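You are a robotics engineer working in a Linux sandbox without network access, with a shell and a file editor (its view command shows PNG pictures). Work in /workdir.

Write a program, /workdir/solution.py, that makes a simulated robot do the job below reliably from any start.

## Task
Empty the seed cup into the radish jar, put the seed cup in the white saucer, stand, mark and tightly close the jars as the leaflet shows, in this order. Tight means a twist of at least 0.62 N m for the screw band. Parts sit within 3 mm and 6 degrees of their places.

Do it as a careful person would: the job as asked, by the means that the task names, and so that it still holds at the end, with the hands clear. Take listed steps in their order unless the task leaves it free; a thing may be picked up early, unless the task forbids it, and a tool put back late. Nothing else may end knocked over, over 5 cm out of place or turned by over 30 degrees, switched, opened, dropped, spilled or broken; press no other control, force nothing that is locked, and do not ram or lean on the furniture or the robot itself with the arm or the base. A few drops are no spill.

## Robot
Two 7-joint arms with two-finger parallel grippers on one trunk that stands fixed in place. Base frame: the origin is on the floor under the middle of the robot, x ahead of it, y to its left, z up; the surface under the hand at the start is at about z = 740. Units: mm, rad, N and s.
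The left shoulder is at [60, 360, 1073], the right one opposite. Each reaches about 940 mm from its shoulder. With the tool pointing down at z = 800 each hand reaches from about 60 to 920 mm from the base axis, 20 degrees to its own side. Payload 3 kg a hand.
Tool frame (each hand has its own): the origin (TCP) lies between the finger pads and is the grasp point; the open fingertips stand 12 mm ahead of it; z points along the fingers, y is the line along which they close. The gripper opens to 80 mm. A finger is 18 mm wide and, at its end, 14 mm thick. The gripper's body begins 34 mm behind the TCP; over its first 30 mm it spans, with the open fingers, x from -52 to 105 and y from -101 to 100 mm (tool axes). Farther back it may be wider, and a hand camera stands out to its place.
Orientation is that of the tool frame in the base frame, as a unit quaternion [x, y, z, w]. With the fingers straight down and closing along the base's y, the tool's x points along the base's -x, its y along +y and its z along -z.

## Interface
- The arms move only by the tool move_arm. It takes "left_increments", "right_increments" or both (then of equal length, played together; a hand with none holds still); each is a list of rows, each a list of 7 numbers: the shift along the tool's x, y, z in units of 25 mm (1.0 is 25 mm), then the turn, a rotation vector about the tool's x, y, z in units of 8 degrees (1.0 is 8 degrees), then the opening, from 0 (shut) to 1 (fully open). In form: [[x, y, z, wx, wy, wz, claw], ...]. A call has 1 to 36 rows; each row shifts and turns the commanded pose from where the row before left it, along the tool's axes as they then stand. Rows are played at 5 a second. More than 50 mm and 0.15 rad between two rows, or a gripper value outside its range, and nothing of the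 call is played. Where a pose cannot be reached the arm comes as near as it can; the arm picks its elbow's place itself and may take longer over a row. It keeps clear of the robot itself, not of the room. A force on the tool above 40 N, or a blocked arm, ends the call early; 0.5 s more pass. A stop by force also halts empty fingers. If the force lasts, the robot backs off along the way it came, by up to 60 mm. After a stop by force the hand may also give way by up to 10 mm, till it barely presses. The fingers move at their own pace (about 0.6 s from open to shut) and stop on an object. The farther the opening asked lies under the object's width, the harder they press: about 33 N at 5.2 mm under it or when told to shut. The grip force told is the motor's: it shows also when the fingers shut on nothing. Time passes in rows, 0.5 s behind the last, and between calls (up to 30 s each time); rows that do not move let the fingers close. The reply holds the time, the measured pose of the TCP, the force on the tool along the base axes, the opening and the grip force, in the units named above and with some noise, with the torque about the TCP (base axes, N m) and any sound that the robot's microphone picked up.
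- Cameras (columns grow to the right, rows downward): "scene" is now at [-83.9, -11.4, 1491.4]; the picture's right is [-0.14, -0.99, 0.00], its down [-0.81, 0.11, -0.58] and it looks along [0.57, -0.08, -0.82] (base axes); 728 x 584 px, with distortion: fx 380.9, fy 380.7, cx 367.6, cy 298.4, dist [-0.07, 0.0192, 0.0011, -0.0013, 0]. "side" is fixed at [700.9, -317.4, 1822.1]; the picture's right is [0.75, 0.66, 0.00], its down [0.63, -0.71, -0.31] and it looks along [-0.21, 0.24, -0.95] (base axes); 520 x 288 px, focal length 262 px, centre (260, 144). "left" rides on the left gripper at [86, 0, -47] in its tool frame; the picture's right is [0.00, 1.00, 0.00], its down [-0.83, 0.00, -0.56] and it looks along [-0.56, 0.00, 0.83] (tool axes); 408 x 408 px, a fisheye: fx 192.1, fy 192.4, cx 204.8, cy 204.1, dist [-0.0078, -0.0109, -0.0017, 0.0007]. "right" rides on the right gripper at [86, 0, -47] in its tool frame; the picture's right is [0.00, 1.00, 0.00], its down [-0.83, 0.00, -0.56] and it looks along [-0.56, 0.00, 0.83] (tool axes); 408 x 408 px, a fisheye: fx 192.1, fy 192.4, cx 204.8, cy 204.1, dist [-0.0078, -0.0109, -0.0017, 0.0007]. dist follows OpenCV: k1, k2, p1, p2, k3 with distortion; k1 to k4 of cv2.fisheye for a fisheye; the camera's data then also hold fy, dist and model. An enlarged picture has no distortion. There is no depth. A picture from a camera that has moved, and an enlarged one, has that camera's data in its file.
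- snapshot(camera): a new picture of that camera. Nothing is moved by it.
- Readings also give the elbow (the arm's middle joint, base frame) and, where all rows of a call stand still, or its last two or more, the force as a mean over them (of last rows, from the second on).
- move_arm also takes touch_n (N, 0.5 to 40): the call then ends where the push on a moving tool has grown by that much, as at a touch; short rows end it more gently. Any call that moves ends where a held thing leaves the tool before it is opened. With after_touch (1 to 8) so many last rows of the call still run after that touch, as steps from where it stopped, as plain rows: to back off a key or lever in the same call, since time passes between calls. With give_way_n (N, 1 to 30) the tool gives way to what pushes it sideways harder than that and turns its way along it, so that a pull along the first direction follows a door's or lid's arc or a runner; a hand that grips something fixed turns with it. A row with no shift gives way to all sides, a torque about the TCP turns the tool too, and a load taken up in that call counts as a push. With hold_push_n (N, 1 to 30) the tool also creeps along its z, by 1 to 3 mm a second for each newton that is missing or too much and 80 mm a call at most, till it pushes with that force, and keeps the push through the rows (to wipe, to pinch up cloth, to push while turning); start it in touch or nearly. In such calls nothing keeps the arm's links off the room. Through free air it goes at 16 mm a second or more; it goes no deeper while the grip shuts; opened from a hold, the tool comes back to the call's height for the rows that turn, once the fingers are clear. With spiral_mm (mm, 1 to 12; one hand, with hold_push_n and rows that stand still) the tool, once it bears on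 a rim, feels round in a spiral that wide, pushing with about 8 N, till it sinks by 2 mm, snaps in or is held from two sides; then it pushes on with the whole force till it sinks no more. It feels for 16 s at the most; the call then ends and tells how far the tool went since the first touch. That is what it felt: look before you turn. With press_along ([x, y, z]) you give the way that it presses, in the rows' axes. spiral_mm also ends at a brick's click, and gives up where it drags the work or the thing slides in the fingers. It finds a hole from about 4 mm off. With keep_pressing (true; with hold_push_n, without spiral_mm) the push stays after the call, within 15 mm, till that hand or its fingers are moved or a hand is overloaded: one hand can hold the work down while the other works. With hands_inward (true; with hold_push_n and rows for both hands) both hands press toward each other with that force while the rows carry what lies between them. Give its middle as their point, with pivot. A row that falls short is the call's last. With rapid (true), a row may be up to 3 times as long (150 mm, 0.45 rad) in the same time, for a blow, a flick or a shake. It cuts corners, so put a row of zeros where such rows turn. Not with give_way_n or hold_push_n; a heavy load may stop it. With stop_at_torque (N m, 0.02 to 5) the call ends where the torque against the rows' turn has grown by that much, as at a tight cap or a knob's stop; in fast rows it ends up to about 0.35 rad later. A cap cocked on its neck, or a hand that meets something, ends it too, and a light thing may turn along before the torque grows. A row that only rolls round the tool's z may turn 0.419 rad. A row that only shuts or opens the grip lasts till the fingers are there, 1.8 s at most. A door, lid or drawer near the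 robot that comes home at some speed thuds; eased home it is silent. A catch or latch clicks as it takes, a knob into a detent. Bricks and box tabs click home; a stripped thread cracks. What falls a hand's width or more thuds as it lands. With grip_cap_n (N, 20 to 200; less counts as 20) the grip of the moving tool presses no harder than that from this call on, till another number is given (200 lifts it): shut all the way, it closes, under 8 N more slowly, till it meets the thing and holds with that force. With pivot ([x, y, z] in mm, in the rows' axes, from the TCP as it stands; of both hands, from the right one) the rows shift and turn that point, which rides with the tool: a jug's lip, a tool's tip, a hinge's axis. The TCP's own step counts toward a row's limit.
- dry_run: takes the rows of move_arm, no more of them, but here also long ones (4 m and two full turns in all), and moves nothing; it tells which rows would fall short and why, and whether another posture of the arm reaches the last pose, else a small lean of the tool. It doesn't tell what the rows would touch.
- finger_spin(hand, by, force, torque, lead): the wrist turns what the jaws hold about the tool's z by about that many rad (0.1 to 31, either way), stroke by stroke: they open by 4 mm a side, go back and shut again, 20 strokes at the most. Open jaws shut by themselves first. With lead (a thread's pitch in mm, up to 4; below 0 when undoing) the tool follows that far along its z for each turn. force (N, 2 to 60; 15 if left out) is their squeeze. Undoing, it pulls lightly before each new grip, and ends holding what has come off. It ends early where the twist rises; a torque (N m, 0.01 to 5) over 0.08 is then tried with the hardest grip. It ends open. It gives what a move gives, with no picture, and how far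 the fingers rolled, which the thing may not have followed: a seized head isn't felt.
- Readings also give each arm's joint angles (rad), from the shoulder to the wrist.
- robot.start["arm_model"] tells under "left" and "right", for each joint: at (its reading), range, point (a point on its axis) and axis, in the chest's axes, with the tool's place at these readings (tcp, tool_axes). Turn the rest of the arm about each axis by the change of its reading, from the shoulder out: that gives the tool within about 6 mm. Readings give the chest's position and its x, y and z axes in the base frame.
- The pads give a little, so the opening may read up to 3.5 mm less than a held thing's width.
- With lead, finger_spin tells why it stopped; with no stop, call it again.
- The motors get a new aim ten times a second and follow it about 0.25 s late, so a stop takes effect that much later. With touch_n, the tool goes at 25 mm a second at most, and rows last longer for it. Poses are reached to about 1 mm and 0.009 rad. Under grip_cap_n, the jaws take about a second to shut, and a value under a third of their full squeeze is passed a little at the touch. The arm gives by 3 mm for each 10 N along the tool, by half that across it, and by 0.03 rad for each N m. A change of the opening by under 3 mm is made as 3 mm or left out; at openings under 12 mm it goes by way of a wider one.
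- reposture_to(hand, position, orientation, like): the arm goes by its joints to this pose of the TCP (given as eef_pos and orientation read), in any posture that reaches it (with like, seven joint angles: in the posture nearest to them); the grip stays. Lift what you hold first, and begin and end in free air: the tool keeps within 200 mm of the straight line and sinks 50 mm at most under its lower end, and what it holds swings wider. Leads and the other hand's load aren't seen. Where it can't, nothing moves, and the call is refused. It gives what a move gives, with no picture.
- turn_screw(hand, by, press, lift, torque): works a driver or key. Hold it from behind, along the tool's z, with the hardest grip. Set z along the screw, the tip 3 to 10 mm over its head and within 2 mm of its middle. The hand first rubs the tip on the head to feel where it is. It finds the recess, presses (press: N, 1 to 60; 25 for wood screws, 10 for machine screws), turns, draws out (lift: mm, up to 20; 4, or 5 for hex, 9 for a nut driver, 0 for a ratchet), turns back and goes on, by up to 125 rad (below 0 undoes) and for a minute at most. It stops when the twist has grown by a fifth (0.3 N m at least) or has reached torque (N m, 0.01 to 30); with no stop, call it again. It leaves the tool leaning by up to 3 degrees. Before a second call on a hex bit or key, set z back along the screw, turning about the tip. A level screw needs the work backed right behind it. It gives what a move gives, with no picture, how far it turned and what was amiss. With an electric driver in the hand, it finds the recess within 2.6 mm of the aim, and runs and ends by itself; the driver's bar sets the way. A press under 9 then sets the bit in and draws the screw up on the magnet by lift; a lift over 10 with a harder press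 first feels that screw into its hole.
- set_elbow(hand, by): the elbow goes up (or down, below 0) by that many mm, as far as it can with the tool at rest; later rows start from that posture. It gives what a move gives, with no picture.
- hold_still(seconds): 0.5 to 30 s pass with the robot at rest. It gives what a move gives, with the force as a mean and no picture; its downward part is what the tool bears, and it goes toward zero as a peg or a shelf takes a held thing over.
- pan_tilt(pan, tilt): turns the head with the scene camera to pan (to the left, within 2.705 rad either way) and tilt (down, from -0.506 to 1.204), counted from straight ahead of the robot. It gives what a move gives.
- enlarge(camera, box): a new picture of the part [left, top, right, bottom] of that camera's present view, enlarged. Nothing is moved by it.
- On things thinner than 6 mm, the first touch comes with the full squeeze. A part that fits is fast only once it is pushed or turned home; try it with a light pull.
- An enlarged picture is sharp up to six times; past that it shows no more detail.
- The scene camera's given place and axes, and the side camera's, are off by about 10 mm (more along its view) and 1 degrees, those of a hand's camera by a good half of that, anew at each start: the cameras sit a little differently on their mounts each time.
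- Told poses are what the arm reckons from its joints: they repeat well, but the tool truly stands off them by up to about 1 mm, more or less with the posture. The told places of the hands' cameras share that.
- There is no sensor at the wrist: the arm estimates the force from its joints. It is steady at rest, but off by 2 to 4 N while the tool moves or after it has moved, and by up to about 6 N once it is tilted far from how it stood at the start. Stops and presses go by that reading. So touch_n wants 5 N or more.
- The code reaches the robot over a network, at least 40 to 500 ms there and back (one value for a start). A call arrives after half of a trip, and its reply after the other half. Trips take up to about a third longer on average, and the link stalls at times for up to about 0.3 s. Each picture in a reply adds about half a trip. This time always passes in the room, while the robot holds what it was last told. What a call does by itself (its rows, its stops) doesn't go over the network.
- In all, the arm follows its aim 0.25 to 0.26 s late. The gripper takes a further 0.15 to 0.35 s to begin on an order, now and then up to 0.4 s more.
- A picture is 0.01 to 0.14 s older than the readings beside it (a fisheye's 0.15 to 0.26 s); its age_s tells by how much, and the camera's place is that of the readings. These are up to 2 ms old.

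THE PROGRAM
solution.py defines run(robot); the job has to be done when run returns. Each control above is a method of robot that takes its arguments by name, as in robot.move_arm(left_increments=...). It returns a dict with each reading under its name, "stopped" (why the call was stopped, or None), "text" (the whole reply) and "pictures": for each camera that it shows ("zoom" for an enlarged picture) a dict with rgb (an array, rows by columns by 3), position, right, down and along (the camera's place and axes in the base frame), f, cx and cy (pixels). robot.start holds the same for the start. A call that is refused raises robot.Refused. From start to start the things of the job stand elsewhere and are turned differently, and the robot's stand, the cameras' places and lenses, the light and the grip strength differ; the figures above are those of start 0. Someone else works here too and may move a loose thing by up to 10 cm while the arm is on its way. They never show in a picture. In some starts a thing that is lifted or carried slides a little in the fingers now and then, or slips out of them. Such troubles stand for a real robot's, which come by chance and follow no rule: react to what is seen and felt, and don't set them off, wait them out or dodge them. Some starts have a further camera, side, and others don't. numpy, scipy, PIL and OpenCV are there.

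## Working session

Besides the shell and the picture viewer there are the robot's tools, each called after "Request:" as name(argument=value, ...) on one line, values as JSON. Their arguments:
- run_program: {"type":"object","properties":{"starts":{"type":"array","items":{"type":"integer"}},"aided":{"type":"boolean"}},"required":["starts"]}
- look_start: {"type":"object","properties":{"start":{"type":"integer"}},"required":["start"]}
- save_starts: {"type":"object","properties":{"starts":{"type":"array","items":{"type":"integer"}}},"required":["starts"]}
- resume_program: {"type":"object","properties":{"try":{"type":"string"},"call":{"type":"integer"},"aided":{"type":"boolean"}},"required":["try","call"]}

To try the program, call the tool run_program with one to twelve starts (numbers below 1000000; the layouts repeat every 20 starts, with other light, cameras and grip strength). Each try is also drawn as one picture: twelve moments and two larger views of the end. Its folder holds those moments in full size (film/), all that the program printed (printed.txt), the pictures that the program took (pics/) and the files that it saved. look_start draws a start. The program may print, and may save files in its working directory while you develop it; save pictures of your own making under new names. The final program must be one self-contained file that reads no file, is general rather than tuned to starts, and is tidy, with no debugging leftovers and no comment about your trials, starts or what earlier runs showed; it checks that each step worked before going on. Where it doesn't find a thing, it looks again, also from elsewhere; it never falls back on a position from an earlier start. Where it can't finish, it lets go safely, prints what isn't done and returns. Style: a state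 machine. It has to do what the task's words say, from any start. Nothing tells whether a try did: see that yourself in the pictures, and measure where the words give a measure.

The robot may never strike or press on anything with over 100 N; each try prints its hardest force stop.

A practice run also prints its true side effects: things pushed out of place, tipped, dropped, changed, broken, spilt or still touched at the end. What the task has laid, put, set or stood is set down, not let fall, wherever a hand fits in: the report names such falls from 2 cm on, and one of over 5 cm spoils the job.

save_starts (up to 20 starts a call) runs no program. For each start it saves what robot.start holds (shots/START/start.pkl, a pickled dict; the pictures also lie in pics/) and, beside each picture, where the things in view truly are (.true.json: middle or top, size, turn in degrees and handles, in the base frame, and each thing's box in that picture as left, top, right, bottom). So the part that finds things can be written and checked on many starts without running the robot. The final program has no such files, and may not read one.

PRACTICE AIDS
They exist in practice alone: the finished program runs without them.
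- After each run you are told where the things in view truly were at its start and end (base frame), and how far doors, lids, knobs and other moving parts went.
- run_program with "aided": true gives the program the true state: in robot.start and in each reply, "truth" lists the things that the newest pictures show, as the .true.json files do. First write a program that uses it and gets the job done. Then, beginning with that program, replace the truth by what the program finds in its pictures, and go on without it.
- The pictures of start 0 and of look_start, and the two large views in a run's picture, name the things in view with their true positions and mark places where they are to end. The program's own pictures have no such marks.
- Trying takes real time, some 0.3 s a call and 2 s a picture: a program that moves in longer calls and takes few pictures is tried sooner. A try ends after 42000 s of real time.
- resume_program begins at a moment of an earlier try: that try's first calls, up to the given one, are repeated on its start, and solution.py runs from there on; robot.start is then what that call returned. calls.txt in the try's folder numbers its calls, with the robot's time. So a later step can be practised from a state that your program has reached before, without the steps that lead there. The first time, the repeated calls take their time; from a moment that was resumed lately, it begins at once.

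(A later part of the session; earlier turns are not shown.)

```bash
cd /workdir && cat src/10_head.py src/20_arm.py src/30_things.py
```

```text
"""Sprouting jars: pour the seed, then stand, mark and tightly close the three jars.

Lengths are in mm and angles in degrees, in the base frame. A pose of a hand is
(x, y, z, yaw, lean): at yaw 0 and lean 0 the fingers point down and the hand's camera
is on the robot's side; a positive lean swings the fingers away from the camera's side.
"""
import copy
from functools import partial
from itertools import islice, product

import cv2
import numpy as np
from scipy.ndimage import map_coordinates
from scipy.optimize import least_squares, minimize
from scipy.spatial.transform import Rotation

TABLE = 740.0


class Trouble(Exception):
    """A step did not work."""


def first(items):
    return next(iter(items), None)


def heading(angle):
    """Level unit vectors (x, y) at these angles."""
    angle = np.radians(angle)
    return np.stack([np.cos(angle), np.sin(angle)], -1)


def bearing(vector):
    return np.degrees(np.arctan2(vector[1], vector[0]))


def wrap(angle, period=360.0):
    return (angle + period / 2) % period - period / 2


def tool_axes(yaw, lean):
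    """Rotation matrices of the tool frame."""
    yaw, lean = np.broadcast_arrays(np.radians(yaw), np.radians(lean))
    cy, sy, cl, sl = np.cos(yaw), np.sin(yaw), np.cos(lean), np.sin(lean)
    rows = [[-cy * cl, -sy, cy * sl], [-sy * cl, cy, sy * sl], [-sl, 0 * cy, -cl]]
    return np.stack([np.stack(row, -1) for row in rows], -2)


def pose(xy, z, yaw, lean=0.0):
    """Poses from their parts, which may be arrays."""
    xy = np.asarray(xy, float)
    return np.stack(np.broadcast_arrays(xy[..., 0], xy[..., 1], z, yaw, lean), -1).astype(float)


def lifted(xy, z):
    return pose(xy, z, 0)[..., :3]


def at_height(poses, z):
    poses = np.array(poses, float)
    poses[..., 2] = z
    return poses


def subdivide(ways, step, turn):
    """Evenly spaced poses along ways (way, corner, 5), without the first corner."""
    parts = []
    for k in range(ways.shape[1] - 1):
        leg = ways[:, k + 1] - ways[:, k]
        count = max(np.linalg.norm(leg[:, :3], axis=1).max() / step,
                    np.linalg.norm(leg[:, 3:], axis=1).max() / turn, 1.0)
        share = np.linspace(0, 1, int(np.ceil(count)) + 1)[1:]
        parts.append(ways[:, k, None] + share[:, None] * leg[:, None])
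    return np.concatenate(parts, 1)


# ---------------------------------------------------------------- arms and hands

# Joint angles at a hand's home. With the elbow out, the wrist is freer to lean the hand forward.
ELBOW_UP = np.array([0, -0.36, -0.09, 2.32, -0.03, 1.18, -1.11])
ELBOW_OUT = np.array([0.7, -0.48, -0.68, 2.31, -0.32, 1.23, -0.87])


class Arm:
    """Kinematics of one arm, to foresee how it will follow a way."""

    def __init__(self, start, name):
        model = start["arm_model"][name]
        chest = np.array(start["chest axes"], float).T
        origin = np.array(start["chest position"], float)
        self.rest = np.array(model["at"], float)
        self.limits = np.array(model["range"], float)
        self.limits[3, 0] = 0.68  # keeps the elbow from straightening
        self.points = np.array(model["point"]) @ chest.T + origin
        self.axes = np.array(model["axis"]) @ chest.T
        self.axes /= np.linalg.norm(self.axes, axis=1)[:, None]
        self.tcp = chest @ model["tcp"] + origin
        self.tool = chest @ np.array(model["tool_axes"]).T
        self.skews = [np.cross(np.eye(3), axis) for axis in self.axes]

    def forward(self, joints):
        """TCP, tool axes, joint points and joint axes for rows of joint angles."""
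        turn, shift = np.tile(np.eye(3), (len(joints), 1, 1)), np.zeros((len(joints), 3))
        points, axes = [], []
        for point, axis, skew, angle in zip(self.points, self.axes, self.skews, (joints - self.rest).T):
            points.append(turn @ point + shift)
            axes.append(turn @ axis)
            angle = angle[:, None, None]
            turn = turn @ (np.eye(3) + np.sin(angle) * skew + (1 - np.cos(angle)) * (skew @ skew))
            shift = points[-1] - turn @ point
        return turn @ self.tcp + shift, turn @ self.tool, np.stack(points, 1), np.stack(axes, 1)

    def follow(self, joints, poses):
        """Follows poses (way, step, 5) by the least joint motion.

        Gives the joint angles, the wrist's and the elbow's places and the miss at each step.
        """
        joints = np.tile(joints, (len(poses), 1)).astype(float)
        track, links, misses = [], [], []
        for goal in poses.transpose(1, 0, 2):
            wanted = tool_axes(goal[:, 3], goal[:, 4])
            for _ in range(3):
                tcp, tool, points, axes = self.forward(joints)
                twist = np.cross(tool, wanted, axis=1).sum(2) / 2
                error = np.hstack([(goal[:, :3] - tcp) / 1000, twist])
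                jac = np.concatenate([np.cross(axes, (tcp[:, None] - points) / 1000), axes], 2)
                gram = jac.transpose(0, 2, 1) @ jac + 1e-4 * np.eye(6)
                joints = joints + np.clip(jac @ np.linalg.solve(gram, error[..., None]), -0.3, 0.3)[..., 0]
            track.append(joints)
            links.append(points[:, [5, 3]])
            misses.append(1000 * np.linalg.norm(error[:, :3], axis=1))
        return np.stack(track, 1), np.stack(links, 1), np.stack(misses, 1)

    def stretch(self, poses):
        """Least distance from the shoulder to the wrist at these poses (719 at full stretch)."""
        along = tool_axes(poses[..., 3], poses[..., 4])[..., 2]
        reach = poses[..., :3] - 207 * along - self.points[1]
        axial = (reach * along).sum(-1)
        return np.hypot(axial, np.sqrt((reach ** 2).sum(-1) - axial ** 2) - 88)


class Hand:
    """Moves one hand along ways of poses and keeps its readings."""

    def __init__(self, robot, name):
        self.robot, self.name = robot, name
        self.side = 1 if name == "left" else -1
        self.arm = Arm(robot.start, name)
        self.opening = 80.0
        self.held, self.origin = None, None  # the load, and the pose at which it was gripped
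        self.hang, self.width = 0.0, 0.0  # how far the load hangs under the TCP, and the gap on it
        self.mount = np.zeros(6)
        self.home = pose((500, 400 * self.side), 1120, -60 * self.side)
        self.yaws = -60 * self.side + np.arange(-210.0, 211, 15)
        self.read(robot.start)
        self.aim_at, self.aim_axes = self.at, self.axes
        self.goal = pose(self.at[:2], self.at[2], bearing(self.axes[:, 1]) - 90)
        self.lens = robot.start["pictures"][name]
        self.lens_axes = np.array([self.lens[k] for k in ("right", "down", "along")]) @ self.axes
        self.lens_told = (self.lens["position"] - self.at) @ self.axes

    @property
    def lens_at(self):
        """The camera's place in the tool frame."""
        return self.lens_told + self.mount[:3] @ self.lens_axes

    def look(self, points):
        """An enlarged picture that shows these points."""
        lens = self.lens
        seen = ((points - self.at) @ self.axes - self.lens_at) @ self.lens_axes.T
        aside = np.linalg.norm(seen[:, :2], axis=1, keepdims=True)
        pixels = [lens["cx"], lens["cy"]] + lens["f"] * np.arctan2(aside, seen[:, 2:]) * seen[:, :2] / aside
        frame = np.clip([pixels.min(0), pixels.max(0)], 0, lens["rgb"].shape[1::-1])
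        reply = self.robot.enlarge(camera=self.name, box=[int(v) for v in frame.ravel()])
        return View(reply["pictures"]["zoom"]).corrected(self.mount)

    def look_at(self, xy, z, span):
        """An enlarged picture of a level disc round a place."""
        return self.look(lifted(xy + span * heading(np.arange(0, 360, 30)), z))

    def unload(self):
        """Gives up the load."""
        thing, self.held, self.hang = self.held, None, 0.0
        return thing

    def strayed(self):
        """Whether the arm stands otherwise than if it had come straight from its home."""
        track = self.arm.follow(ELBOW_UP, subdivide(np.array([[self.home, self.goal]]), 25, 8))[0]
        return np.abs(track[0, -1] - self.joints).max() > 0.6

    def read(self, reply):
        self.at = np.array(reply[self.name + "_eef_pos"], float)
        self.axes = Rotation.from_quat(reply[self.name + "_orientation"]).as_matrix()
        self.joints = np.array(reply[self.name + "_joint angles"], float)
        self.force = np.array(reply[self.name + "_contact_force"], float)
        self.moment = np.array(reply[self.name + "_moment"], float)
        self.gap = float(reply[self.name + "_finger_gap"])
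        self.reply = reply

    def sync(self):
        """Takes the measured pose for the one that the next rows start from."""
        self.aim_at, self.aim_axes = self.at, self.axes
        yaw = self.goal[3] + wrap(bearing(self.axes[:, 1]) - 90 - self.goal[3])
        self.goal = pose(self.at[:2], self.at[2], yaw, np.degrees(np.arctan2(-self.axes[2, 0], -self.axes[2, 2])))

    def play(self, rows, **options):
        rows = [[float(v) for v in row] + [float(np.clip(self.opening / 80, 0, 1))] for row in rows]
        self.read(self.robot.move_arm(**{self.name + "_increments": rows}, **options))
        return self.reply["stopped"]

    def move(self, *corners, step=40.0, turn=8.0, **options):
        """Goes through the corners; tells why it stopped early, if it did."""
        poses = subdivide(np.array([[self.goal, *corners]], float), step, turn)[0]
        for part in np.array_split(poses, int(np.ceil(len(poses) / 36))):
            rows = []
            for place, axes in zip(part[:, :3], tool_axes(part[:, 3], part[:, 4])):
                twist = Rotation.from_matrix(self.aim_axes.T @ axes).as_rotvec(degrees=True)
                rows.append([*(self.aim_axes.T @ (place - self.aim_at) / 25), *(twist / 8)])
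                self.aim_at, self.aim_axes = place, axes
            self.goal = part[-1]
            stopped = self.play(rows, **options)
            if stopped or "out of reach" in self.reply["text"]:
                self.sync()
                return stopped or "out of reach"
        return None

    def go(self, *corners, **options):
        """Goes through the corners, where nothing should be in the way."""
        stopped = self.move(*corners, **options)
        if stopped:
            raise Trouble(f"the {self.name} hand was {stopped}")

    def reposture(self, goal, joints):
        """Goes to a pose by the joints, into the posture nearest to these angles."""
        orientation = Rotation.from_matrix(tool_axes(*goal[3:])).as_quat()
        self.read(self.robot.reposture_to(hand=self.name, position=goal[:3].tolist(), orientation=orientation.tolist(),
                                          like=joints.tolist()))
        self.sync()

    def roll(self, angle, rate=20.0, **options):
        """Turns about the fingers' axis, clockwise as seen from behind them."""
        count = int(np.ceil(abs(angle) / rate))
        self.aim_axes = self.aim_axes @ Rotation.from_euler("z", angle, degrees=True).as_matrix()
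        self.goal = self.goal - [0, 0, 0, angle, 0]
        stopped = self.play([[0, 0, 0, 0, 0, angle / count / 8]] * count, **options)
        if stopped or "hold_push_n" in options:
            self.sync()
        return stopped

    def rest(self, rows=3):
        self.play([[0] * 6] * rows)

    def jaws(self, opening, **options):
        self.opening = opening
        self.play([[0] * 6], **options)

    def trim(self, goal):
        """Goes to a pose in free air and corrects it by its measured error."""
        self.go(goal, step=20)
        for gain in (0.8, 0.5):
            wanted = tool_axes(goal[3], goal[4])
            shift = goal[:3] - self.at
            twist = Rotation.from_matrix(self.axes.T @ wanted).as_rotvec(degrees=True)
            if np.linalg.norm(shift) < 0.4 and np.linalg.norm(twist) < 0.3:
                break
            self.play([[*(gain * wanted.T @ shift / 25), *(gain * twist / 8)]])


# ---------------------------------------------------------------- the things of the job

SEEDS = ("radish", "mung", "lentil")  # from left to right, seen from the stand's slots
BOARD_FLOOR, BOARD_RIM = TABLE + 6, TABLE + 10
STAND_TOP, WELL_FLOOR, RACK_TOP = TABLE + 34, TABLE + 12, TABLE + 28
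HEIGHT = {"jar": 105, "closed jar": 114, "cup": 34, "saucer": 15, "screen": 13, "band": 20, "marker": 48, "stand": 34}
RADIUS = {"jar": 29, "closed jar": 29, "cup": 20, "saucer": 46.5, "screen": 24.5, "band": 28}
WELL_DEPTH = STAND_TOP - WELL_FLOOR
LABEL_TOP = 76.5  # over a jar's foot
WELL_RADIUS, WELL_PITCH = 30.25, 86
STAND_HALF = np.array([56.0, 132.0])
BOARD_HALF = np.array([155.0, 135.0])


class Thing:
    """Something on the table. Its own x axis (at the angle turn) points away from its front."""

    def __init__(self, kind, xy=(0, 0), turn=0.0, seed=None):
        self.kind, self.seed = kind, seed
        self.xy, self.turn, self.foot = np.array(xy, float), turn, TABLE
        self.seen = None  # where the head's camera has seen it, till a hand's camera measures it
        self.measured, self.placed = False, False

    def __str__(self):
        return f"{self.seed} {self.kind}" if self.seed else self.kind

    @property
    def top(self):
        return self.foot + HEIGHT[self.kind]

    def rests_at(self, xy, foot):
        self.xy, self.foot, self.seen, self.measured = np.array(xy), foot, None, True

    def spot(self, back, left):
        """The place of a point given in the thing's own axes."""
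        return self.xy + back * heading(self.turn) + left * heading(self.turn + 90)

    def own(self, xy):
        """Places in the thing's own axes."""
        return (xy - self.xy) @ heading(np.array([self.turn, self.turn + 90])).T

    def well(self, seed):
        return self.spot(14, WELL_PITCH * (1 - SEEDS.index(seed)))

    def slot(self, seed):
        return self.spot(-42, WELL_PITCH * (1 - SEEDS.index(seed)))

    def blocks(self):
        """Upright blocks (x, y, turn, half depth, half width, rounding, top) that enclose it."""
        def block(back, left, depth, width, top):
            return (*self.spot(back, left), self.turn, depth, width, 0, top)

        if self.kind in RADIUS:
            return [(*self.xy, 0, 0, 0, RADIUS[self.kind], self.top)]
        if self.kind == "marker":
            return [block(0, 0, 2, 22, self.top)]
        if self.kind == "stand":
            return [block(0, 0, *STAND_HALF, STAND_TOP)]
        if self.kind == "leaflet":
            return [block(95, 0, 95 - 16 * k, 212, TABLE + 53 * (k + 1)) for k in range(5)]
        depth, width = BOARD_HALF
        rims = [block(s * (depth - 2), 0, 2, width, BOARD_RIM) for s in (1, -1)]
        rims += [block(0, s * (width - 2), depth, 2, BOARD_RIM) for s in (1, -1)]
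        rack = [block(100, 0, 11, 110, RACK_TOP)] if self.kind == "band board" else []
        return [block(0, 0, depth, width, BOARD_FLOOR)] + rims + rack


def ring(radius, start=0, end=360):
    """Points and normals along an arc."""
    normals = heading(np.linspace(start, end, int(radius * (end - start) / 60) + 4, endpoint=False))
    return radius * normals, normals


def line(start, end):
    """Points and normals along a line."""
    start, end = np.array(start, float), np.array(end, float)
    points = np.linspace(start, end, int(np.linalg.norm(end - start)) + 2)
    return points, np.tile(heading(bearing(end - start) - 90), (len(points), 1))


def box(depth, width):
    """Points and normals round a rectangle with these half sides."""
    corners = [(depth, -width), (depth, width), (-depth, width), (-depth, -width)]
    return joined(line(corners[k - 1], corners[k]) for k in range(4))


def joined(outlines):
    return tuple(np.vstack(part) for part in zip(*outlines))


def laid(outline, xy=(0, 0), turn=0.0, scale=1.0):
    axes = heading(np.array([turn, turn + 90]))
    return scale * outline[0] @ axes + xy, outline[1] @ axes


def in_a_row(outline, back):
    """An outline repeated at the stand's three stations."""
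    return joined(laid(outline, (back, WELL_PITCH * k)) for k in (1, 0, -1))


SLOT_VIEW = box(2.5, 8.5)
STAND_VIEW = joined([in_a_row(ring(WELL_RADIUS), 14), in_a_row(SLOT_VIEW, -42), box(*STAND_HALF)])
```

```bash
cd /workdir && cat src/40_see.py
```

```text
# ---------------------------------------------------------------- pictures

def soft(value, edge, width):
    """0 below the edge and 1 above it, with a ramp of this width."""
    return np.clip((value - edge) / width + 0.5, 0, 1)


class View:
    """A picture without distortion and its camera."""

    def __init__(self, picture):
        self.at = np.array(picture["position"], float)
        self.axes = np.array([picture[k] for k in ("right", "down", "along")], float)
        self.f, self.centre = float(picture["f"]), np.array([picture["cx"], picture["cy"]], float)
        self.logs = cv2.GaussianBlur(np.log(picture["rgb"].astype(np.float32) + 6), (0, 0), 0.6)

    def corrected(self, mount):
        """The same view from a camera that is shifted (mm) and turned (degrees) on its mount."""
        view = copy.copy(self)
        view.at = self.at + mount[:3] @ self.axes
        view.axes = Rotation.from_rotvec(mount[3:], degrees=True).as_matrix() @ self.axes
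        return view

    def without_shading(self):
        """The same view with nothing but its colours, so that shadows show no edges."""
        view = copy.copy(self)
        view.logs = (self.logs - self.logs.mean(-1, keepdims=True)) / 2
        return view

    def project(self, points):
        seen = (points - self.at) @ self.axes.T
        return self.centre + self.f * seen[..., :2] / np.maximum(seen[..., 2:], 1e-3)

    def meet(self, pixels, z):
        """Where the rays through these pixels meet a level plane."""
        rays = (pixels - self.centre) / self.f @ self.axes[:2] + self.axes[2]
        return self.at[:2] + rays[..., :2] * (z - self.at[2]) / rays[..., 2:]

    def sample(self, points):
        """Logarithms of the colours at a 2-d array of points; NaN outside the picture."""
        return cv2.remap(self.logs, self.project(points).astype(np.float32), None, cv2.INTER_LINEAR,
                         borderMode=cv2.BORDER_CONSTANT, borderValue=(np.nan,) * 3)


def tones(logs):
    """Redness, yellowness and brightness."""
    return np.stack([logs[..., 0] - logs[..., 1], logs[..., 1] - logs[..., 2], logs.mean(-1)], -1)


def paint(tone, name):
    """How well tones, taken against the table's, match a colour: 0 to 1."""
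    red, yellow, bright = np.moveaxis(tone, -1, 0)
    if name == "radish":
        return soft(red - yellow, 0.7, 0.4)
    if name == "mung":
        return soft(-red, 0.22, 0.2) * soft(yellow, 0.22, 0.2)
    if name == "lentil":
        return soft(red, 0.4, 0.15) * soft(red + yellow, 0.98, 0.25) * soft(yellow - red, -0.22, 0.2)
    if name == "wood":
        return soft(red, 0.15, 0.1) * soft(yellow, 0.14, 0.1) * soft(-red, -0.7, 0.2)
    if name == "white":
        return soft(bright, 0.15, 0.3) * soft(-yellow, -0.15, 0.1) * soft(red, 0.03, 0.06) * soft(-red, -0.3, 0.1)
    if name == "dark":
        return soft(-bright, 0.5, 0.6) * soft(-red, -0.8, 0.2)
    return soft(-abs(red), -0.1, 0.08) * soft(-abs(yellow), -0.15, 0.1)


class Chart:
    """Views laid flat on level planes, where outlines and colours are looked for."""

    def __init__(self, views, low, high, cell):
        self.views, self.cell = views, cell
        self.xy = np.stack(np.meshgrid(*(np.arange(a, b, cell) for a, b in zip(low, high)), indexing="ij"), -1)
        self.table = np.zeros(3, np.float32)
        self.layers, self.edge_layers, self.paints = {}, {}, {}

    def layer(self, z):
        if z not in self.layers:
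            points = lifted(self.xy, z)
            logs = np.full(points.shape, np.nan, np.float32)
            for view in self.views:
                logs = np.where(np.isnan(logs), view.sample(points), logs)
            self.layers[z] = logs
        return self.layers[z]

    def edges(self, z):
        """Edge directions as doubled angles, of strength 0 to 1."""
        if z not in self.edge_layers:
            gx, gy = (np.nan_to_num(cv2.Sobel(self.layer(z), cv2.CV_32F, k, 1 - k, scale=1 / 8)) for k in (0, 1))
            power = (gx ** 2 + gy ** 2).sum(-1) + 0.04 ** 2
            self.edge_layers[z] = [cv2.GaussianBlur(part.sum(-1) / power, (0, 0), 0.8)
                                   for part in (gx ** 2 - gy ** 2, 2 * gx * gy)]
        return self.edge_layers[z]

    def gather(self, values, points, weights=1.0):
        """For each place, the mean of the values at the points round it."""
        half = int(np.abs(points).max() / self.cell) + 2
        kernel = np.zeros((2 * half + 1,) * 2, np.float32)
        np.add.at(kernel, tuple(np.round(points / self.cell).astype(int).T + half), weights / len(points))
        return cv2.filter2D(values, -1, kernel, borderType=cv2.BORDER_CONSTANT)

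    def outline(self, z, outline):
        points, (nx, ny) = outline[0], outline[1].T
        along, across = self.edges(z)
        return self.gather(along, points, nx ** 2 - ny ** 2) + self.gather(across, points, 2 * nx * ny)

    def colour(self, z, name, outline):
        if (z, name) not in self.paints:
            values = np.nan_to_num(paint(tones(self.layer(z)) - self.table, name)).astype(np.float32)
            if name in SEEDS:  # fill in the lettering
                values = cv2.morphologyEx(values, cv2.MORPH_CLOSE, np.ones((5, 5), np.uint8))
            self.paints[z, name] = values
        return self.gather(self.paints[z, name], outline[0])

    def near(self, xy, radius):
        return np.linalg.norm(self.xy - xy, axis=-1) < radius

    def peak(self, scores):
        """The best score and its place."""
        best = np.unravel_index(np.argmax(scores), scores.shape)
        return float(scores[best]), self.xy[best].copy()

    def best_turn(self, scoring, turns):
        """The best score, place and turn."""
        return max(((*self.peak(scoring(turn)), turn) for turn in turns), key=lambda found: found[0])


class Survey(Chart):
    """Finds the things roughly, in pictures taken from the robot's side."""

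    def __init__(self, views):
        super().__init__(views, (330, -620), (1040, 620), 2.0)
        tone = tones(self.layer(TABLE))[(self.xy[..., 0] > 430) & (self.xy[..., 0] < 850)]
        tone = tone[~np.isnan(tone[:, 0])]
        low, high = np.percentile(tone[:, 0], [10, 35])
        self.table = np.median(tone[(tone[:, 0] >= low) & (tone[:, 0] <= high)], axis=0)

    def board(self, side):
        def scoring(turn):
            rim, inside, outside = (laid(box(*(BOARD_HALF + d)), turn=turn) for d in (-1, -10, 10))
            scores = (self.outline(BOARD_RIM, rim) + self.colour(BOARD_RIM, "wood", inside)
                      - self.colour(BOARD_RIM, "wood", outside))
            return np.where(self.xy[..., 1] * side > 120, scores, 0)

        turn = self.best_turn(scoring, np.arange(-28.0, 29, 4))[2]
        return self.best_turn(scoring, turn + np.arange(-3.0, 3.1, 1))

    def leaflet(self):
        def scoring(turn):
            foot, inside, outside = (laid(line((d, -205), (d, 205)), turn=turn) for d in (0, 12, -12))
            beside = laid(joined(line((20, s * 235), (90, s * 245)) for s in (1, -1)), turn=turn)
            return (self.outline(TABLE, foot) / 2 + self.colour(TABLE, "white", inside)
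                    - self.colour(TABLE, "white", outside) - self.colour(TABLE, "white", beside) / 2)

        return self.best_turn(scoring, np.arange(-24.0, 25, 3))

    def stand(self):
        def scoring(turn):
            sizes = [self.outline(STAND_TOP, laid(STAND_VIEW, turn=turn, scale=scale)) for scale in (0.97, 1.0, 1.03)]
            return 2 * np.max(sizes, axis=0) + self.colour(STAND_TOP, "wood", laid(box(*(STAND_HALF - 6)), turn=turn)) / 2

        turn = self.best_turn(scoring, np.arange(-180.0, 180, 4))[2]
        return self.best_turn(scoring, turn + np.add.outer([0, 180], np.arange(-3.0, 3.1, 1)).ravel())

    def scores(self, kind, foot, seed=None):
        """How much each place looks like a thing of this kind with its foot at this height."""
        top = foot + HEIGHT[kind]
        if kind == "saucer":
            return self.outline(top, ring(46.5)) + self.colour(top, "white", joined(map(ring, (15, 30, 40))))
        if kind == "screen":
            return (self.outline(top, ring(24.5)) + self.outline(top, ring(17.9)) / 2
                    + self.colour(top, "white", ring(21)) - self.colour(top, "white", ring(32))
                    - 2 * self.colour(top, "dark", ring(13)))
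        if kind == "band":
            return (self.outline(top, ring(28)) + self.outline(top, ring(19))
                    + self.colour(top, "dark", ring(13, -60, 60)) / 2 - self.colour(top, "white", ring(12)))
        if kind == "cup":
            return (self.outline(top, ring(20)) / 2 + self.colour(top, "radish", ring(18))
                    + self.colour(top - 20, "radish", ring(19, 130, 230)) / 2 - self.colour(top, "radish", ring(30, -80, 80)))
        if kind == "marker":
            face, beside = line((0, -19), (0, 19)), joined(line((0, s * 27), (0, s * 36)) for s in (1, -1))
            return (sum(self.colour(top - d, seed, face) for d in (3, 21)) + self.colour(top - 12, seed, face) / 2
                    - self.colour(top - 12, seed, beside) - self.colour(top + 8, seed, face))
        front = ring(29, 110, 250)
        label = sum(self.colour(foot + z, seed, front) for z in (55, 62, 69)) / 3
        mouth = self.outline(top, ring(23 if kind == "jar" else 28))
        return 2 * label - sum(self.colour(foot + z, seed, front) for z in (44, 79)) / 2 + mouth / 2


class Closeup(Chart):
    """Measures one outline exactly, in a picture taken from straight above it."""

    def __init__(self, view, xy, span, cell=0.4):
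        super().__init__([view], xy - span, xy + span, cell)
        self.middle = xy

    def fit(self, z, outline, turn, within):
        """Score, place, turn and scale of the outline, which lies near the middle."""
        def scoring(scale):
            scores = self.outline(z, laid(outline, turn=turn or 0.0, scale=scale))
            return np.where(self.near(self.middle, within), scores, -1)

        _, xy, scale = self.best_turn(scoring, np.arange(0.94, 1.07, 0.02))
        fields = [cv2.GaussianBlur(field, (0, 0), 0.8) for field in self.edges(z)]

        def misfit(guess):
            points, normals = laid(outline, guess[:2], 0.0 if turn is None else guess[3], guess[2])
            cells = ((points - self.xy[0, 0]) / self.cell).T
            along, across = (map_coordinates(field, cells, order=1) for field in fields)
            return -np.mean(along * (normals[:, 0] ** 2 - normals[:, 1] ** 2) + across * 2 * normals.prod(1))

        start = np.array([*xy, scale, turn or 0.0])
        simplex = np.vstack([start, start + np.diag([0.4, 0.4, 0.01, 1.5])])
        best = minimize(misfit, start, method="Nelder-Mead", options={"initial_simplex": simplex, "xatol": 0.01})
        return -best.fun, best.x[:2], None if turn is None else best.x[3], best.x[2]
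```

```bash
cd /workdir && cat src/50_plan.py src/60_scene.py
```

```text
# ---------------------------------------------------------------- ways that touch nothing

CARRY = 905.0  # height of the TCP at which the fingers clear everything but the leaflet
SURROUNDINGS = [(700, y, 0, 400, 200, 0, TABLE + 60) for y in (-780, 780)] + [(700, 0, 0, 900, 900, 0, TABLE)]


def lattice(xs, ys, zs):
    return np.stack(np.meshgrid(xs, ys, zs), -1).reshape(-1, 3)


def hand_shape(opening):
    """Points on the hand, in the tool frame."""
    across = np.linspace(-102, 102, 15)
    parts = [lattice([0], across, [-34]), lattice([-52, -40], [-25, 0, 25], [-44, -63, -82]),
             lattice([68, 87, 106], [-14, 0, 14], [-32, -50, -68]), lattice([45, 70], [0], [-90])]
    parts += [lattice([-x, x], across, [z]) for x, z in ((19, -34), (23, -58), (28, -84), (32, -110))]
    parts += [lifted(45 * heading(np.arange(0, 360, 30)), z) for z in (-110, -165)]
    parts += [lifted(90 * heading(np.arange(-96, 97, 24)), z) for z in (-120, -165)]
    for side in (1, -1):
        parts.append(lattice([-9, 0, 9], side * (opening / 2 + np.array([0, 7, 14])), [12, 0]))
        parts.append(lattice([-11, 11], side * (opening / 2 + np.array([10, 27])), [-16, -28]))
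    return np.vstack(parts)


def room(points, blocks):
    """Distance of points from the blocks. Heights are known better and count threefold."""
    least = np.full(points.shape[:-1], np.inf, np.float32)
    x, y, z = np.moveaxis(points.astype(np.float32), -1, 0)
    for bx, by, turn, depth, width, rounding, top in blocks:
        near = 3 * (z - top) < 60
        (c, s), dx, dy = heading(turn), x[near] - bx, y[near] - by
        aside = np.hypot(np.maximum(abs(c * dx + s * dy) - depth, 0), np.maximum(abs(c * dy - s * dx) - width, 0))
        least[near] = np.minimum(least[near], np.maximum(aside - rounding, 3 * (z[near] - top)))
    return np.minimum(least, 60)


def hand_room(poses, shape, blocks):
    points = np.einsum("...ij,pj->...pi", tool_axes(poses[..., 3], poses[..., 4]), shape)
    return room(points + poses[..., None, :3], blocks).min(-1)


def routes(start, *goals, height=CARRY):
    """Ways from a pose up, across and down to the first goals, and on through the others."""
    goals = np.broadcast_arrays(*(np.atleast_2d(goal) for goal in goals))
    starts = np.broadcast_to(start, goals[0].shape)
    over = [at_height(end, np.maximum(end[:, 2], height)) for end in (starts, goals[0])]
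    return np.stack([starts, *over, *goals], 1)


def rank_ways(arm, joints, ways, costs, shape, blocks, margin=5.0, reserve=0.1):
    """The ways that the arm can follow without touching anything, with their last joints, best first."""
    costs = costs + np.abs(np.diff(ways[..., 3:], axis=1)).sum((1, 2)) / 150
    stretch = arm.stretch(ways).max(1)
    clear = hand_room(ways[:, 3:], shape, blocks).min(1)
    costs = costs + np.maximum(stretch - 670, 0) / 15 + np.maximum(24 - clear, 0) / 5
    order = [k for k in np.argsort(costs) if stretch[k] < 708 and clear[k] > margin]
    for start in range(0, len(order), 16):
        batch = np.array(order[start:start + 16])
        poses = subdivide(ways[batch], 25, 8)
        track, links, miss = arm.follow(joints, poses)
        spare = np.minimum(track - arm.limits[:, 0], arm.limits[:, 1] - track).min((1, 2))
        jump = np.abs(np.diff(track, axis=1)).max((1, 2))
        forearm = links[:, :, :1] + np.linspace(0, 0.6, 4)[:, None] * np.diff(links, axis=2)
        forearm = forearm[..., None, :] + 60 * np.vstack([np.eye(3), -np.eye(3)])
        away = np.linalg.norm(poses[..., :3] - ways[batch, :1, :3], axis=2) > 60
        clear = np.where(away, hand_room(poses, shape, blocks), 60).min(1)
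        good = (spare > reserve) & (jump < 0.6) & (miss.max(1) < 3) & (clear > margin)
        good &= room(forearm, blocks).min((1, 2, 3)) > 10
        total = costs[batch] + 5 * np.maximum(0.4 - spare, 0) + 6 * np.maximum(jump - 0.2, 0)
        for k in np.argsort(total):
            if good[k]:
                yield ways[batch[k]], track[k, -1]


# ---------------------------------------------------------------- what stands where

LOOK = 195.0  # height of a hand's camera over what it measures
TOP_VIEW = {"jar": joined(map(ring, (24.9, 24.9, 20.9))), "label": ring(29.2), "cup": joined(map(ring, (20, 18.3))),
            "saucer": ring(46.6), "screen": ring(24.5), "band": joined(map(ring, (28, 19.65))),
            "well": ring(WELL_RADIUS), "marker": box(2, 21.8), "slot": SLOT_VIEW}
TOP_VIEW["closed jar"] = TOP_VIEW["band"]
LEAST_SCORE = {"jar": 0.7, "closed jar": 0.7, "cup": 1.1, "saucer": 1.3, "screen": 1.5, "band": 1.5, "marker": 1.3,
               "jar board": 1.0, "band board": 1.0, "leaflet": 0.7, "stand": 1.4}


class Scene:
    """Keeps track of the things, by the head's camera and by the hands' cameras."""

    def __init__(self, robot):
        self.robot = robot
        self.head, self.pairs, self.known = None, [], []
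        self.boards = [Thing("jar board"), Thing("band board")]
        self.leaflet, self.stand, self.saucer, self.cup = map(Thing, ("leaflet", "stand", "saucer", "cup"))
        self.jars, self.markers = ({seed: Thing(kind, seed=seed) for seed in SEEDS} for kind in ("jar", "marker"))
        self.screens, self.bands = ({seed: Thing(kind) for seed in SEEDS} for kind in ("screen", "band"))
        self.fixtures = [*self.boards, self.leaflet]
        self.parts = [thing for group in (self.jars, self.markers, self.screens, self.bands) for thing in group.values()]

    def loose(self):
        """The things that are not at their last places yet."""
        return [thing for thing in (self.stand, self.saucer, self.cup, *self.parts) if not thing.placed]

    def pile(self, xy):
        """The round things that stand at a place, one on the other."""
        return [thing for thing in self.known if thing.kind in RADIUS and np.linalg.norm(thing.xy - xy) < 12]

    def blocks(self, *without):
        return SURROUNDINGS + [block for thing in self.known if thing not in without for block in thing.blocks()]

    def ground(self, xy, thing):
        """The heights on which a thing would stand at these places."""
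        on_board = np.any([(abs(board.own(xy)) < BOARD_HALF).all(-1) for board in self.boards], axis=0)
        on_stand = (abs(self.stand.own(xy)) < STAND_HALF).all(-1)
        in_well = np.any([np.linalg.norm(xy - self.stand.well(seed), axis=-1) < 20 for seed in SEEDS], axis=0)
        fits = thing.kind in ("jar", "closed jar", "cup")
        return np.select([in_well & fits, on_stand, on_board], [WELL_FLOOR, STAND_TOP, BOARD_FLOOR], TABLE)[()]

    def close(self, seed):
        """A jar with its screen and its band counts as one thing from now on."""
        jar = self.jars[seed]
        jar.kind, jar.xy = "closed jar", self.bands[seed].xy
        self.known = [thing for thing in self.known if thing not in (self.screens[seed], self.bands[seed])]

    def free(self, points, *without):
        """How far places lie from all that stands up from the table and the boards, and from the table's edge."""
        edge = min(board.xy[0] for board in self.boards) - BOARD_HALF[0] - 12
        blocks = [block for block in self.blocks(*without) if block[-1] > BOARD_FLOOR]
        return np.minimum(room(lifted(points, TABLE), blocks), points[..., 0] - edge)

    def free_places(self, thing):
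        """Level places for a thing on the left half of the table, the near and open ones first."""
        spots = lattice(np.arange(460, 790, 20.0), np.arange(-40, 461, 20.0), [0])[:, :2]
        spots = spots[self.free(spots, thing) > RADIUS[thing.kind] + 20]
        tall = [other.xy for other in (self.cup, *self.jars.values()) if other is not thing]
        apart = np.linalg.norm(spots[:, None] - tall, axis=2).min(1)
        return spots[np.argsort(np.linalg.norm(spots - thing.xy, axis=1) - 2 * np.minimum(apart, 170) - np.minimum(spots[:, 1], 200))]

    def head_views(self):
        if self.head is None:
            self.robot.pan_tilt(pan=0.0, tilt=0.8)
            self.head = self.robot.snapshot(camera="scene")["pictures"]["scene"]
        whole, views = View(self.head), []
        for side in (1, -1):
            corners = np.array([(x, side * y, z) for y in (-40, 570) for x, z in ((390, TABLE), (990, TABLE), (880, 870))])
            pixels = whole.project(corners)
            frame = np.clip([pixels.min(0), pixels.max(0)], 0, self.head["rgb"].shape[1::-1])
            reply = self.robot.enlarge(camera="scene", box=[int(v) for v in frame.ravel()])
            views.append(View(reply["pictures"]["zoom"]))
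        return views

    def bias(self, xy):
        """The head camera's error at a place, and how unsure that is, from what the hands have measured."""
        def kernel(a, b):
            return 15.0 ** 2 + 0.015 ** 2 * (a - [650, 0]) @ (b - [650, 0]).T

        xy = np.atleast_2d(xy)
        if not self.pairs:
            return np.zeros(2), 16.0
        seen, true = np.array(self.pairs).transpose(1, 0, 2)
        weights = np.linalg.solve(kernel(seen, seen) + 2.5 ** 2 * np.eye(len(seen)), kernel(seen, xy))[:, 0]
        return weights @ (true - seen), float(np.sqrt(kernel(xy, xy)[0, 0] - weights @ kernel(seen, xy)[:, 0]))

    def doubt(self, thing):
        """How unsure a thing's place is."""
        if thing.seen is not None:
            return self.bias(thing.seen)[1]
        return 0.0 if thing.measured else 6.0

    def note(self, thing, seen, turn, by_head):
        """Takes over a surveyed place, unless a hand's camera has told it better."""
        xy = seen + self.bias(seen)[0] if by_head else seen
        if thing not in self.known:
            self.known.append(thing)
        elif thing.measured and np.linalg.norm(xy - thing.xy) < 12 and abs(wrap(turn - thing.turn)) < 5:
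            return
        thing.xy, thing.turn, thing.seen, thing.measured = xy, turn, seen if by_head else None, False

    def correct(self, thing, xy):
        """Takes over a measured place, and learns the head camera's error from it."""
        if thing.seen is not None and np.linalg.norm(xy - thing.xy) < 8 + 2.5 * self.doubt(thing):
            self.pairs.append((thing.seen, xy))
        thing.xy, thing.seen, thing.measured = xy, None, True
        for other in self.known:
            if other.seen is not None:
                other.xy = other.seen + self.bias(other.seen)[0]

    def search(self, chart, places, thing, others):
        """The score, place and turn of the best match for a thing, away from the others."""
        if thing in self.boards:
            return chart.board(1 if thing.kind == "jar board" else -1)
        if thing is self.leaflet:
            return chart.leaflet()
        if thing is self.stand:
            return chart.stand()
        if thing.kind == "marker":
            on_rack = (abs(self.boards[1].own(places) - [100, 0]) < [25, 110]).all(-1)
            return *chart.peak(chart.scores("marker", BOARD_FLOOR, thing.seed) * on_rack), self.boards[1].turn
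        back, aside = np.moveaxis(self.leaflet.own(places), -1, 0)
        allowed = ((back < 0) | (abs(aside) > 260)) & (abs(places[..., 1]) < 570)
        if thing.kind not in ("screen", "band"):
            allowed &= places[..., 1] > -150
        for other in others:
            allowed &= np.linalg.norm(places - other.xy, axis=-1) > 38
        feet = self.ground(places, thing)
        scores = sum(chart.scores(thing.kind, foot, thing.seed) * (feet == foot) for foot in np.unique(feet))
        return *chart.peak(scores * allowed), 0.0

    def survey(self, views, things, by_head):
        """Looks for these things in the views, and gives those that it has not found."""
        chart, missing = Survey(views), list(things)
        places = chart.xy + by_head * self.bias((650, 0))[0]
        for thing in things:
            others = [other for other in self.known if other.kind in RADIUS and other not in missing
                      and (thing, other) != (self.cup, self.saucer)]
            score, xy, turn = self.search(chart, places, thing, others)
            if score > LEAST_SCORE[thing.kind]:
                self.note(thing, xy, float(turn), by_head)
                missing.remove(thing)
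                if thing.kind in (*RADIUS, "marker"):
                    thing.foot = self.ground(thing.xy, thing)
        return missing
```

```bash
cd /workdir && cat src/70_work.py
```

```text
# ---------------------------------------------------------------- looking, taking and putting

# For each kind: the TCP's height over its foot, the gap when it is held, the opening round it, the grip's limit.
# A band is gripped by its upper part, as a fingertip can catch at its lower edge.
GRIP = {"cup": (24, 38.5, 54, 20), "jar": (102.5, 48.3, 66, 200), "closed jar": (111.5, 55.5, 69, 200),
        "stand": (27, 26.5, 42, 200), "screen": (18.5, 47.5, 62, 20), "band": (18, 55.5, 69, 200),
        "marker": (40, 44, 58, 20)}
HEIGHT_DOUBT = {"cup": 4.0, "saucer": 4.0, "jar": 8.0, "closed jar": 3.0, "screen": 3.0, "band": 2.0, "marker": 9.0}
SPARE = 11.0  # how much the fingers open to let go
SLIDE = 16.0  # how far a load may have slid down in the fingers
PROBES = 20  # how often a load is lowered in search of its seat
CLEAR_SCORE, SURE_SCORE = 0.35, 0.55  # the least score of an outline seen aslant, and from straight above


def next_probe(landings, yaw, play):
    """The likeliest offset of a seat with this play, after these landings (x, y, whether half way in).

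    A load sits least surely across the fingers. Old landings tell less, as the seat may have moved.
    """
    steps = np.arange(-7, 7.1, 0.25)
    own = lattice(steps, steps, [0])[:, :2]
    spots = own @ heading(np.array([yaw, yaw + 90]))
    odds = (1 + (own[:, 0] / 2.4) ** 2 + (own[:, 1] / 1.8) ** 2) ** -2
    for age, (x, y, half_in) in enumerate(reversed(landings)):
        apart, trust = np.linalg.norm(spots - (x, y), axis=1) / play, 0.95 ** (1 + age)
        odds *= 1 - trust * np.exp(-apart ** 4)
        if half_in:
            odds *= 1 - trust + trust * np.exp(-(apart / 1.8) ** 4)
    return spots[np.argmax(odds)]


class Worker:
    """Both hands and what they know of the scene."""

    def __init__(self, robot):
        self.robot = robot
        self.left, self.right = self.hands = Hand(robot, "left"), Hand(robot, "right")
        self.scene = Scene(robot)

    # ------------------------------------------------------------ moving about

    def options(self, hand, *goals, cost=0.0, without=(), opening=None, after=None, height=None, margin=5.0):
        """Ways to some of the goals, best first; after = (way, joints) plans on from another way's end."""
        start, joints = (after[0][-1], after[1]) if after else (hand.goal, hand.joints)
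        ways = routes(start, *goals, height=height or CARRY + max(hand.hang - 12, 0))
        shape = hand_shape(opening or (hand.width + SPARE if hand.held else hand.opening))
        return rank_ways(hand.arm, joints, ways, cost, shape, self.scene.blocks(hand.held, *without), margin)

    def plan(self, hand, what, search, *arguments, **options):
        """The best way that a search finds: from where the hand is, or else by way of its home."""
        for way, _ in search(hand, *arguments, **options):
            return way
        for posture in (ELBOW_UP, ELBOW_OUT):
            for way, _ in search(hand, *arguments, after=([hand.home], posture), **options):
                self.park(hand, posture)
                return way
        raise Trouble(f"the {hand.name} hand has no free way to {what}")

    def travel(self, hand, corners):
        other = self.right if hand is self.left else self.left
        if other.goal[1] * other.side < 300:
            self.park(other)
        hand.go(*corners, **({"step": 30, "turn": 7} if hand.held else {"step": 48, "turn": 8.3}))

    def approach(self, hand, way):
        """Follows a way to its last pose but one, going down with care."""
        self.travel(hand, way[1:-2])
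        hand.go(way[-2], step=5, touch_n=10)
        hand.trim(way[-2])

    @staticmethod
    def park(hand, posture=None):
        if np.abs(hand.goal - hand.home).max() > 1:
            hand.go(*routes(hand.goal, hand.home, height=1000)[0, 1:], step=30 if hand.held else 48, turn=8.3)
        if posture is not None and np.abs(hand.joints - posture).max() > 0.1:
            hand.reposture(hand.home, posture)

    def park_both(self):
        for hand in sorted(self.hands, key=lambda hand: -hand.goal[2]):
            self.park(hand, None if hand.held else ELBOW_UP)

    # ------------------------------------------------------------ looking

    def look_round(self):
        """Finds the loose things with the head's camera, and with the hands' cameras where that fails."""
        scene = self.scene
        self.park_both()
        things = [thing for thing in scene.fixtures + scene.loose() if thing not in (self.left.held, self.right.held)]
        missing = scene.survey(scene.head_views(), things, by_head=True)
        missing = [thing for thing in missing if thing not in scene.fixtures or thing not in scene.known]
        if missing:
            missing = scene.survey([view for hand in self.hands for view in self.overlook(hand)], missing, by_head=False)
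        unknown = [str(thing) for thing in missing if thing not in scene.known]
        if unknown:
            raise Trouble("not in sight: " + ", ".join(unknown))

    def overlook(self, hand):
        """Pictures of the hand's half of the table."""
        if hand.held:
            return []
        hand.go(pose((450, 270 * hand.side), 1100, 0), step=48)
        hand.rest(2)
        views = [hand.look(lattice([x - 145, x + 145], hand.side * (y + np.array([-160, 160])), [TABLE, TABLE + 70]))
                 for x in (530, 800) for y in (130, 420)]
        self.park(hand)
        return views

    def hover(self, hand, xy, z, prefer=None):
        """Takes the hand's camera straight over a place."""
        height = max(z + LOOK + hand.lens_at[2], CARRY + max(hand.hang - 12, 0))
        goals = pose(xy - (tool_axes(hand.yaws, 0) @ hand.lens_at)[:, :2], height, hand.yaws)
        cost = 0.0 if prefer is None else abs(hand.yaws - prefer) / 60
        self.travel(hand, self.plan(hand, "a view", self.options, goals, cost=cost)[1:])
        hand.rest(2)

    def sight(self, hand, kind, xy, z, turn=None, within=8.0):
        """Score, place, turn and height of an outline near a place, as seen from where the hand is."""
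        outline = TOP_VIEW[kind]
        span = np.abs(outline[0]).max() + within + 4
        view = hand.look_at(xy, z, span)
        chart = Closeup(view.without_shading() if kind == "marker" else view, xy, span)
        score, xy, turn, scale = chart.fit(z, outline, turn, within)
        top = view.at + (lifted(xy, z) - view.at) / scale
        return score, top[:2], turn, top[2]

    def measure(self, hand, kind, xy, z, turn=None, prefer=None, within=20.0):
        """Place, turn and height of an outline that should be near a place, as seen from straight above."""
        for _ in range(3):
            self.hover(hand, xy, z, prefer)
            score, xy, turn, height = self.sight(hand, kind, xy, z, turn, within)
            if score < {"marker": CLEAR_SCORE, "slot": 0.5}.get(kind, SURE_SCORE):
                break
            if np.linalg.norm(xy - (hand.at + hand.axes @ hand.lens_at)[:2]) < 7:
                return xy, turn, height
            within, prefer = 8.0, hand.goal[3]
        raise Trouble(f"no {kind} is seen where it was")

    def locate(self, hand, thing, prefer=None):
        """Measures a thing's place, and tells whether it stands as high as was thought."""
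        turn = thing.turn if thing.kind == "marker" else None
        within = 18 + 2 * self.scene.doubt(thing)
        try:
            xy, turn, height = self.measure(hand, thing.kind, thing.xy, thing.top, turn, prefer, within)
        except Trouble:
            thing.placed = False
            raise
        thing.turn = turn or 0.0
        self.scene.correct(thing, xy)
        if abs(height - thing.top) < HEIGHT_DOUBT[thing.kind]:
            return True
        thing.foot = max(height - HEIGHT[thing.kind], self.scene.ground(xy, thing))
        return False

    def confirm(self, hand, thing):
        """Makes sure that a round thing is still where it was measured, now that the hand is close."""
        kind, z = ("label", thing.foot + LABEL_TOP) if thing.kind == "jar" else (thing.kind, thing.top)
        score, xy, _, _ = self.sight(hand, kind, thing.xy, z)
        if score > CLEAR_SCORE and np.linalg.norm(xy - thing.xy) < 4:
            return
        close, before = hand.goal, thing.xy
        self.locate(hand, thing, close[3])
        if np.linalg.norm(thing.xy - before) > 2.5:
            raise Trouble(f"the {thing} has moved")
        self.approach(hand, routes(hand.goal, close, close, height=hand.goal[2])[0])

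    def calibrate(self, hand):
        """Finds how the hand's camera sits on its mount, from views of one round thing."""
        things = [self.scene.saucer] if hand is self.left else list(self.scene.bands.values())
        thing = min(things, key=lambda thing: np.linalg.norm(thing.xy - hand.home[:2]))
        hand.mount, sights, z = np.zeros(6), [], thing.top
        outline, xy, within = TOP_VIEW[thing.kind], thing.xy, 25 + 2 * self.scene.doubt(thing)
        radius = np.abs(outline[0]).max()
        for yaw, rise in ((-30, 100), (-30, 0), (150, 0), (150, 100)):
            yaw *= -hand.side
            goal = pose(xy + hand.lens_at[0] * heading(yaw), CARRY + 5 + rise, yaw)
            self.travel(hand, self.plan(hand, "a view", self.options, goal)[1:])
            hand.rest(2)
            view = hand.look_at(xy, z, radius + within + 4)
            score, found, _, scale = Closeup(view, xy, radius + within + 4).fit(z, outline, None, within)
            if score < SURE_SCORE:
                raise Trouble(f"the {thing} is not seen where it was")
            sights.append((view, view.project(lifted(found + scale * radius * heading(np.arange(0, 360, 90)), z))))
            if len(sights) == 1:
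                xy, within = found, 30.0

        def errors(guess):
            misses = []
            for view, pixels in sights:
                points = view.corrected(guess[:6]).meet(pixels, z)
                middle = points.mean(0)
                misses += [*(middle - guess[6:]) / 0.3, (np.linalg.norm(points - middle, axis=1).mean() - radius) / 0.1]
            return np.array([*misses, *guess[:3] / 5, *guess[3:6] / 0.6])

        solution = least_squares(errors, [0, 0, 0, 0, 0, 0, *xy])
        if np.abs(solution.fun[:-6]).max() > 5:
            raise Trouble(f"the views of the {thing} disagree")
        hand.mount = solution.x[:6]
        self.scene.correct(thing, solution.x[6:])

    # ------------------------------------------------------------ taking

    @staticmethod
    def check_gap(hand, width, what):
        if abs(hand.gap - width) > 3:
            raise Trouble(f"the {hand.name} fingers are {hand.gap:.0f} mm apart, not on the {what}")

    @staticmethod
    def postures(hand):
        """Yaws and leans for a grip from above."""
        return [grid.ravel() for grid in np.meshgrid(hand.yaws, [0.0, 20.0, -20.0])]

    def grasps(self, hand, thing, yaws, lean=0.0, xy=None, hang=None, **options):
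        """Ways that bring the open fingers round a thing."""
        usual, _, opening, _ = GRIP[thing.kind]
        goals = pose(thing.xy if xy is None else xy, thing.foot + (hang or usual), yaws, lean)
        return self.options(hand, at_height(goals, thing.top + 22), goals, opening=opening,
                            without=[thing, *self.scene.pile(thing.xy)], **options)

    def take(self, hand, thing, way):
        """Follows a way down to a thing, grips it and lifts it a little."""
        _, width, hand.opening, limit = GRIP[thing.kind]
        self.approach(hand, way)
        if thing.kind in RADIUS:
            self.confirm(hand, thing)
        if hand.move(way[-1], step=5, touch_n=8):
            raise Trouble(f"something is in the way of the fingers at the {thing}")
        hand.jaws(0, grip_cap_n=limit)
        hand.rest(2)
        self.check_gap(hand, width, thing)
        hand.held, hand.origin, hand.width, hand.hang = thing, way[-1], width, way[-1, 2] - thing.foot
        thing.placed = False
        hand.go(at_height(way[-1], way[-1, 2] + 15), step=5)
        self.check_gap(hand, width, thing)

    def fetch(self, hand, thing, yaws, lean=0.0, cost=0.0):
        """Measures a thing's place and takes it, unless the hand has it already."""
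        if hand.held is thing:
            return
        if hand.strayed():
            self.park(hand, ELBOW_UP)
        for measured in (False, True):
            way = self.plan(hand, f"the {thing}", self.grasps, thing, yaws + thing.turn, lean, cost=cost + np.abs(lean) / 4)
            if not measured:
                self.locate(hand, thing, way[-1, 3])
        self.take(hand, thing, way)

    # ------------------------------------------------------------ putting

    def seats(self, hand, xy, foot, yaws, lean=0.0, depth=SLIDE, hang=None, without=(), **options):
        """Ways that put the load's foot down at a place, the last part straight down over this depth."""
        goals = pose(xy, foot + (hang or hand.hang), yaws, lean)
        return self.options(hand, at_height(goals, goals[..., 2] + depth + 5), goals,
                            without=[*without, *self.scene.pile(xy)], **options)

    def lower(self, hand, way, slack=SLIDE, play=None):
        """Lowers the load to a way's end. Where it lands on the seat's edge, it is lifted and tried beside."""
        above, seat = way[-2:]
        aim, landings, drifts = np.zeros(2), [], []
        while True:
            self.check_gap(hand, hand.width, hand.held)
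            hand.move(at_height(hand.goal, seat[2] - 7), step=1.2, touch_n=5.5)
            self.check_gap(hand, hand.width, hand.held)
            x, y, over = hand.at - seat[:3]
            if over < -5.5:
                raise Trouble(f"nothing bears the {hand.held}")
            if over < slack:
                return
            landings.append((x, y, hand.at[2] < above[2] - 10))
            drifts.append((x, y) - aim)
            if not play or len(landings) == PROBES:
                raise Trouble(f"the {hand.held} stops {over:.0f} mm over its seat")
            aim = next_probe(landings, seat[3], play) - np.mean(drifts, axis=0)
            hand.go(at_height(hand.goal, above[2]), step=5)
            hand.trim(above + [*aim, 0, 0, 0])

    def carry(self, hand, xy, foot, yaws, slack=SLIDE, play=None, onto=None, **options):
        """Brings the load to rest at a place."""
        way = self.plan(hand, f"the {hand.held}'s place", self.seats, xy, foot, yaws, hand.origin[4], **options)
        self.approach(hand, way)
        if onto:
            self.confirm(hand, onto)
        self.lower(hand, way, slack, play)

    @staticmethod
    def let_go(hand, xy, foot):
        """Opens the fingers and draws them up from the load, which now rests at this place."""
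        hand.jaws(hand.width + SPARE)
        hand.unload().rests_at(xy, foot)
        hand.go(at_height(hand.goal, hand.goal[2] + 30), step=15)

    def put_back(self, hand):
        """Returns the load to where it was taken."""
        thing, origin = hand.held, hand.origin
        yaws = hand.yaws if thing.kind in RADIUS else origin[3]
        self.carry(hand, origin[:2], thing.foot, yaws, play=1.5, depth=WELL_DEPTH, margin=2.0,
                   cost=abs(yaws - origin[3]) / 30)
        self.let_go(hand, thing.xy, thing.foot)
```

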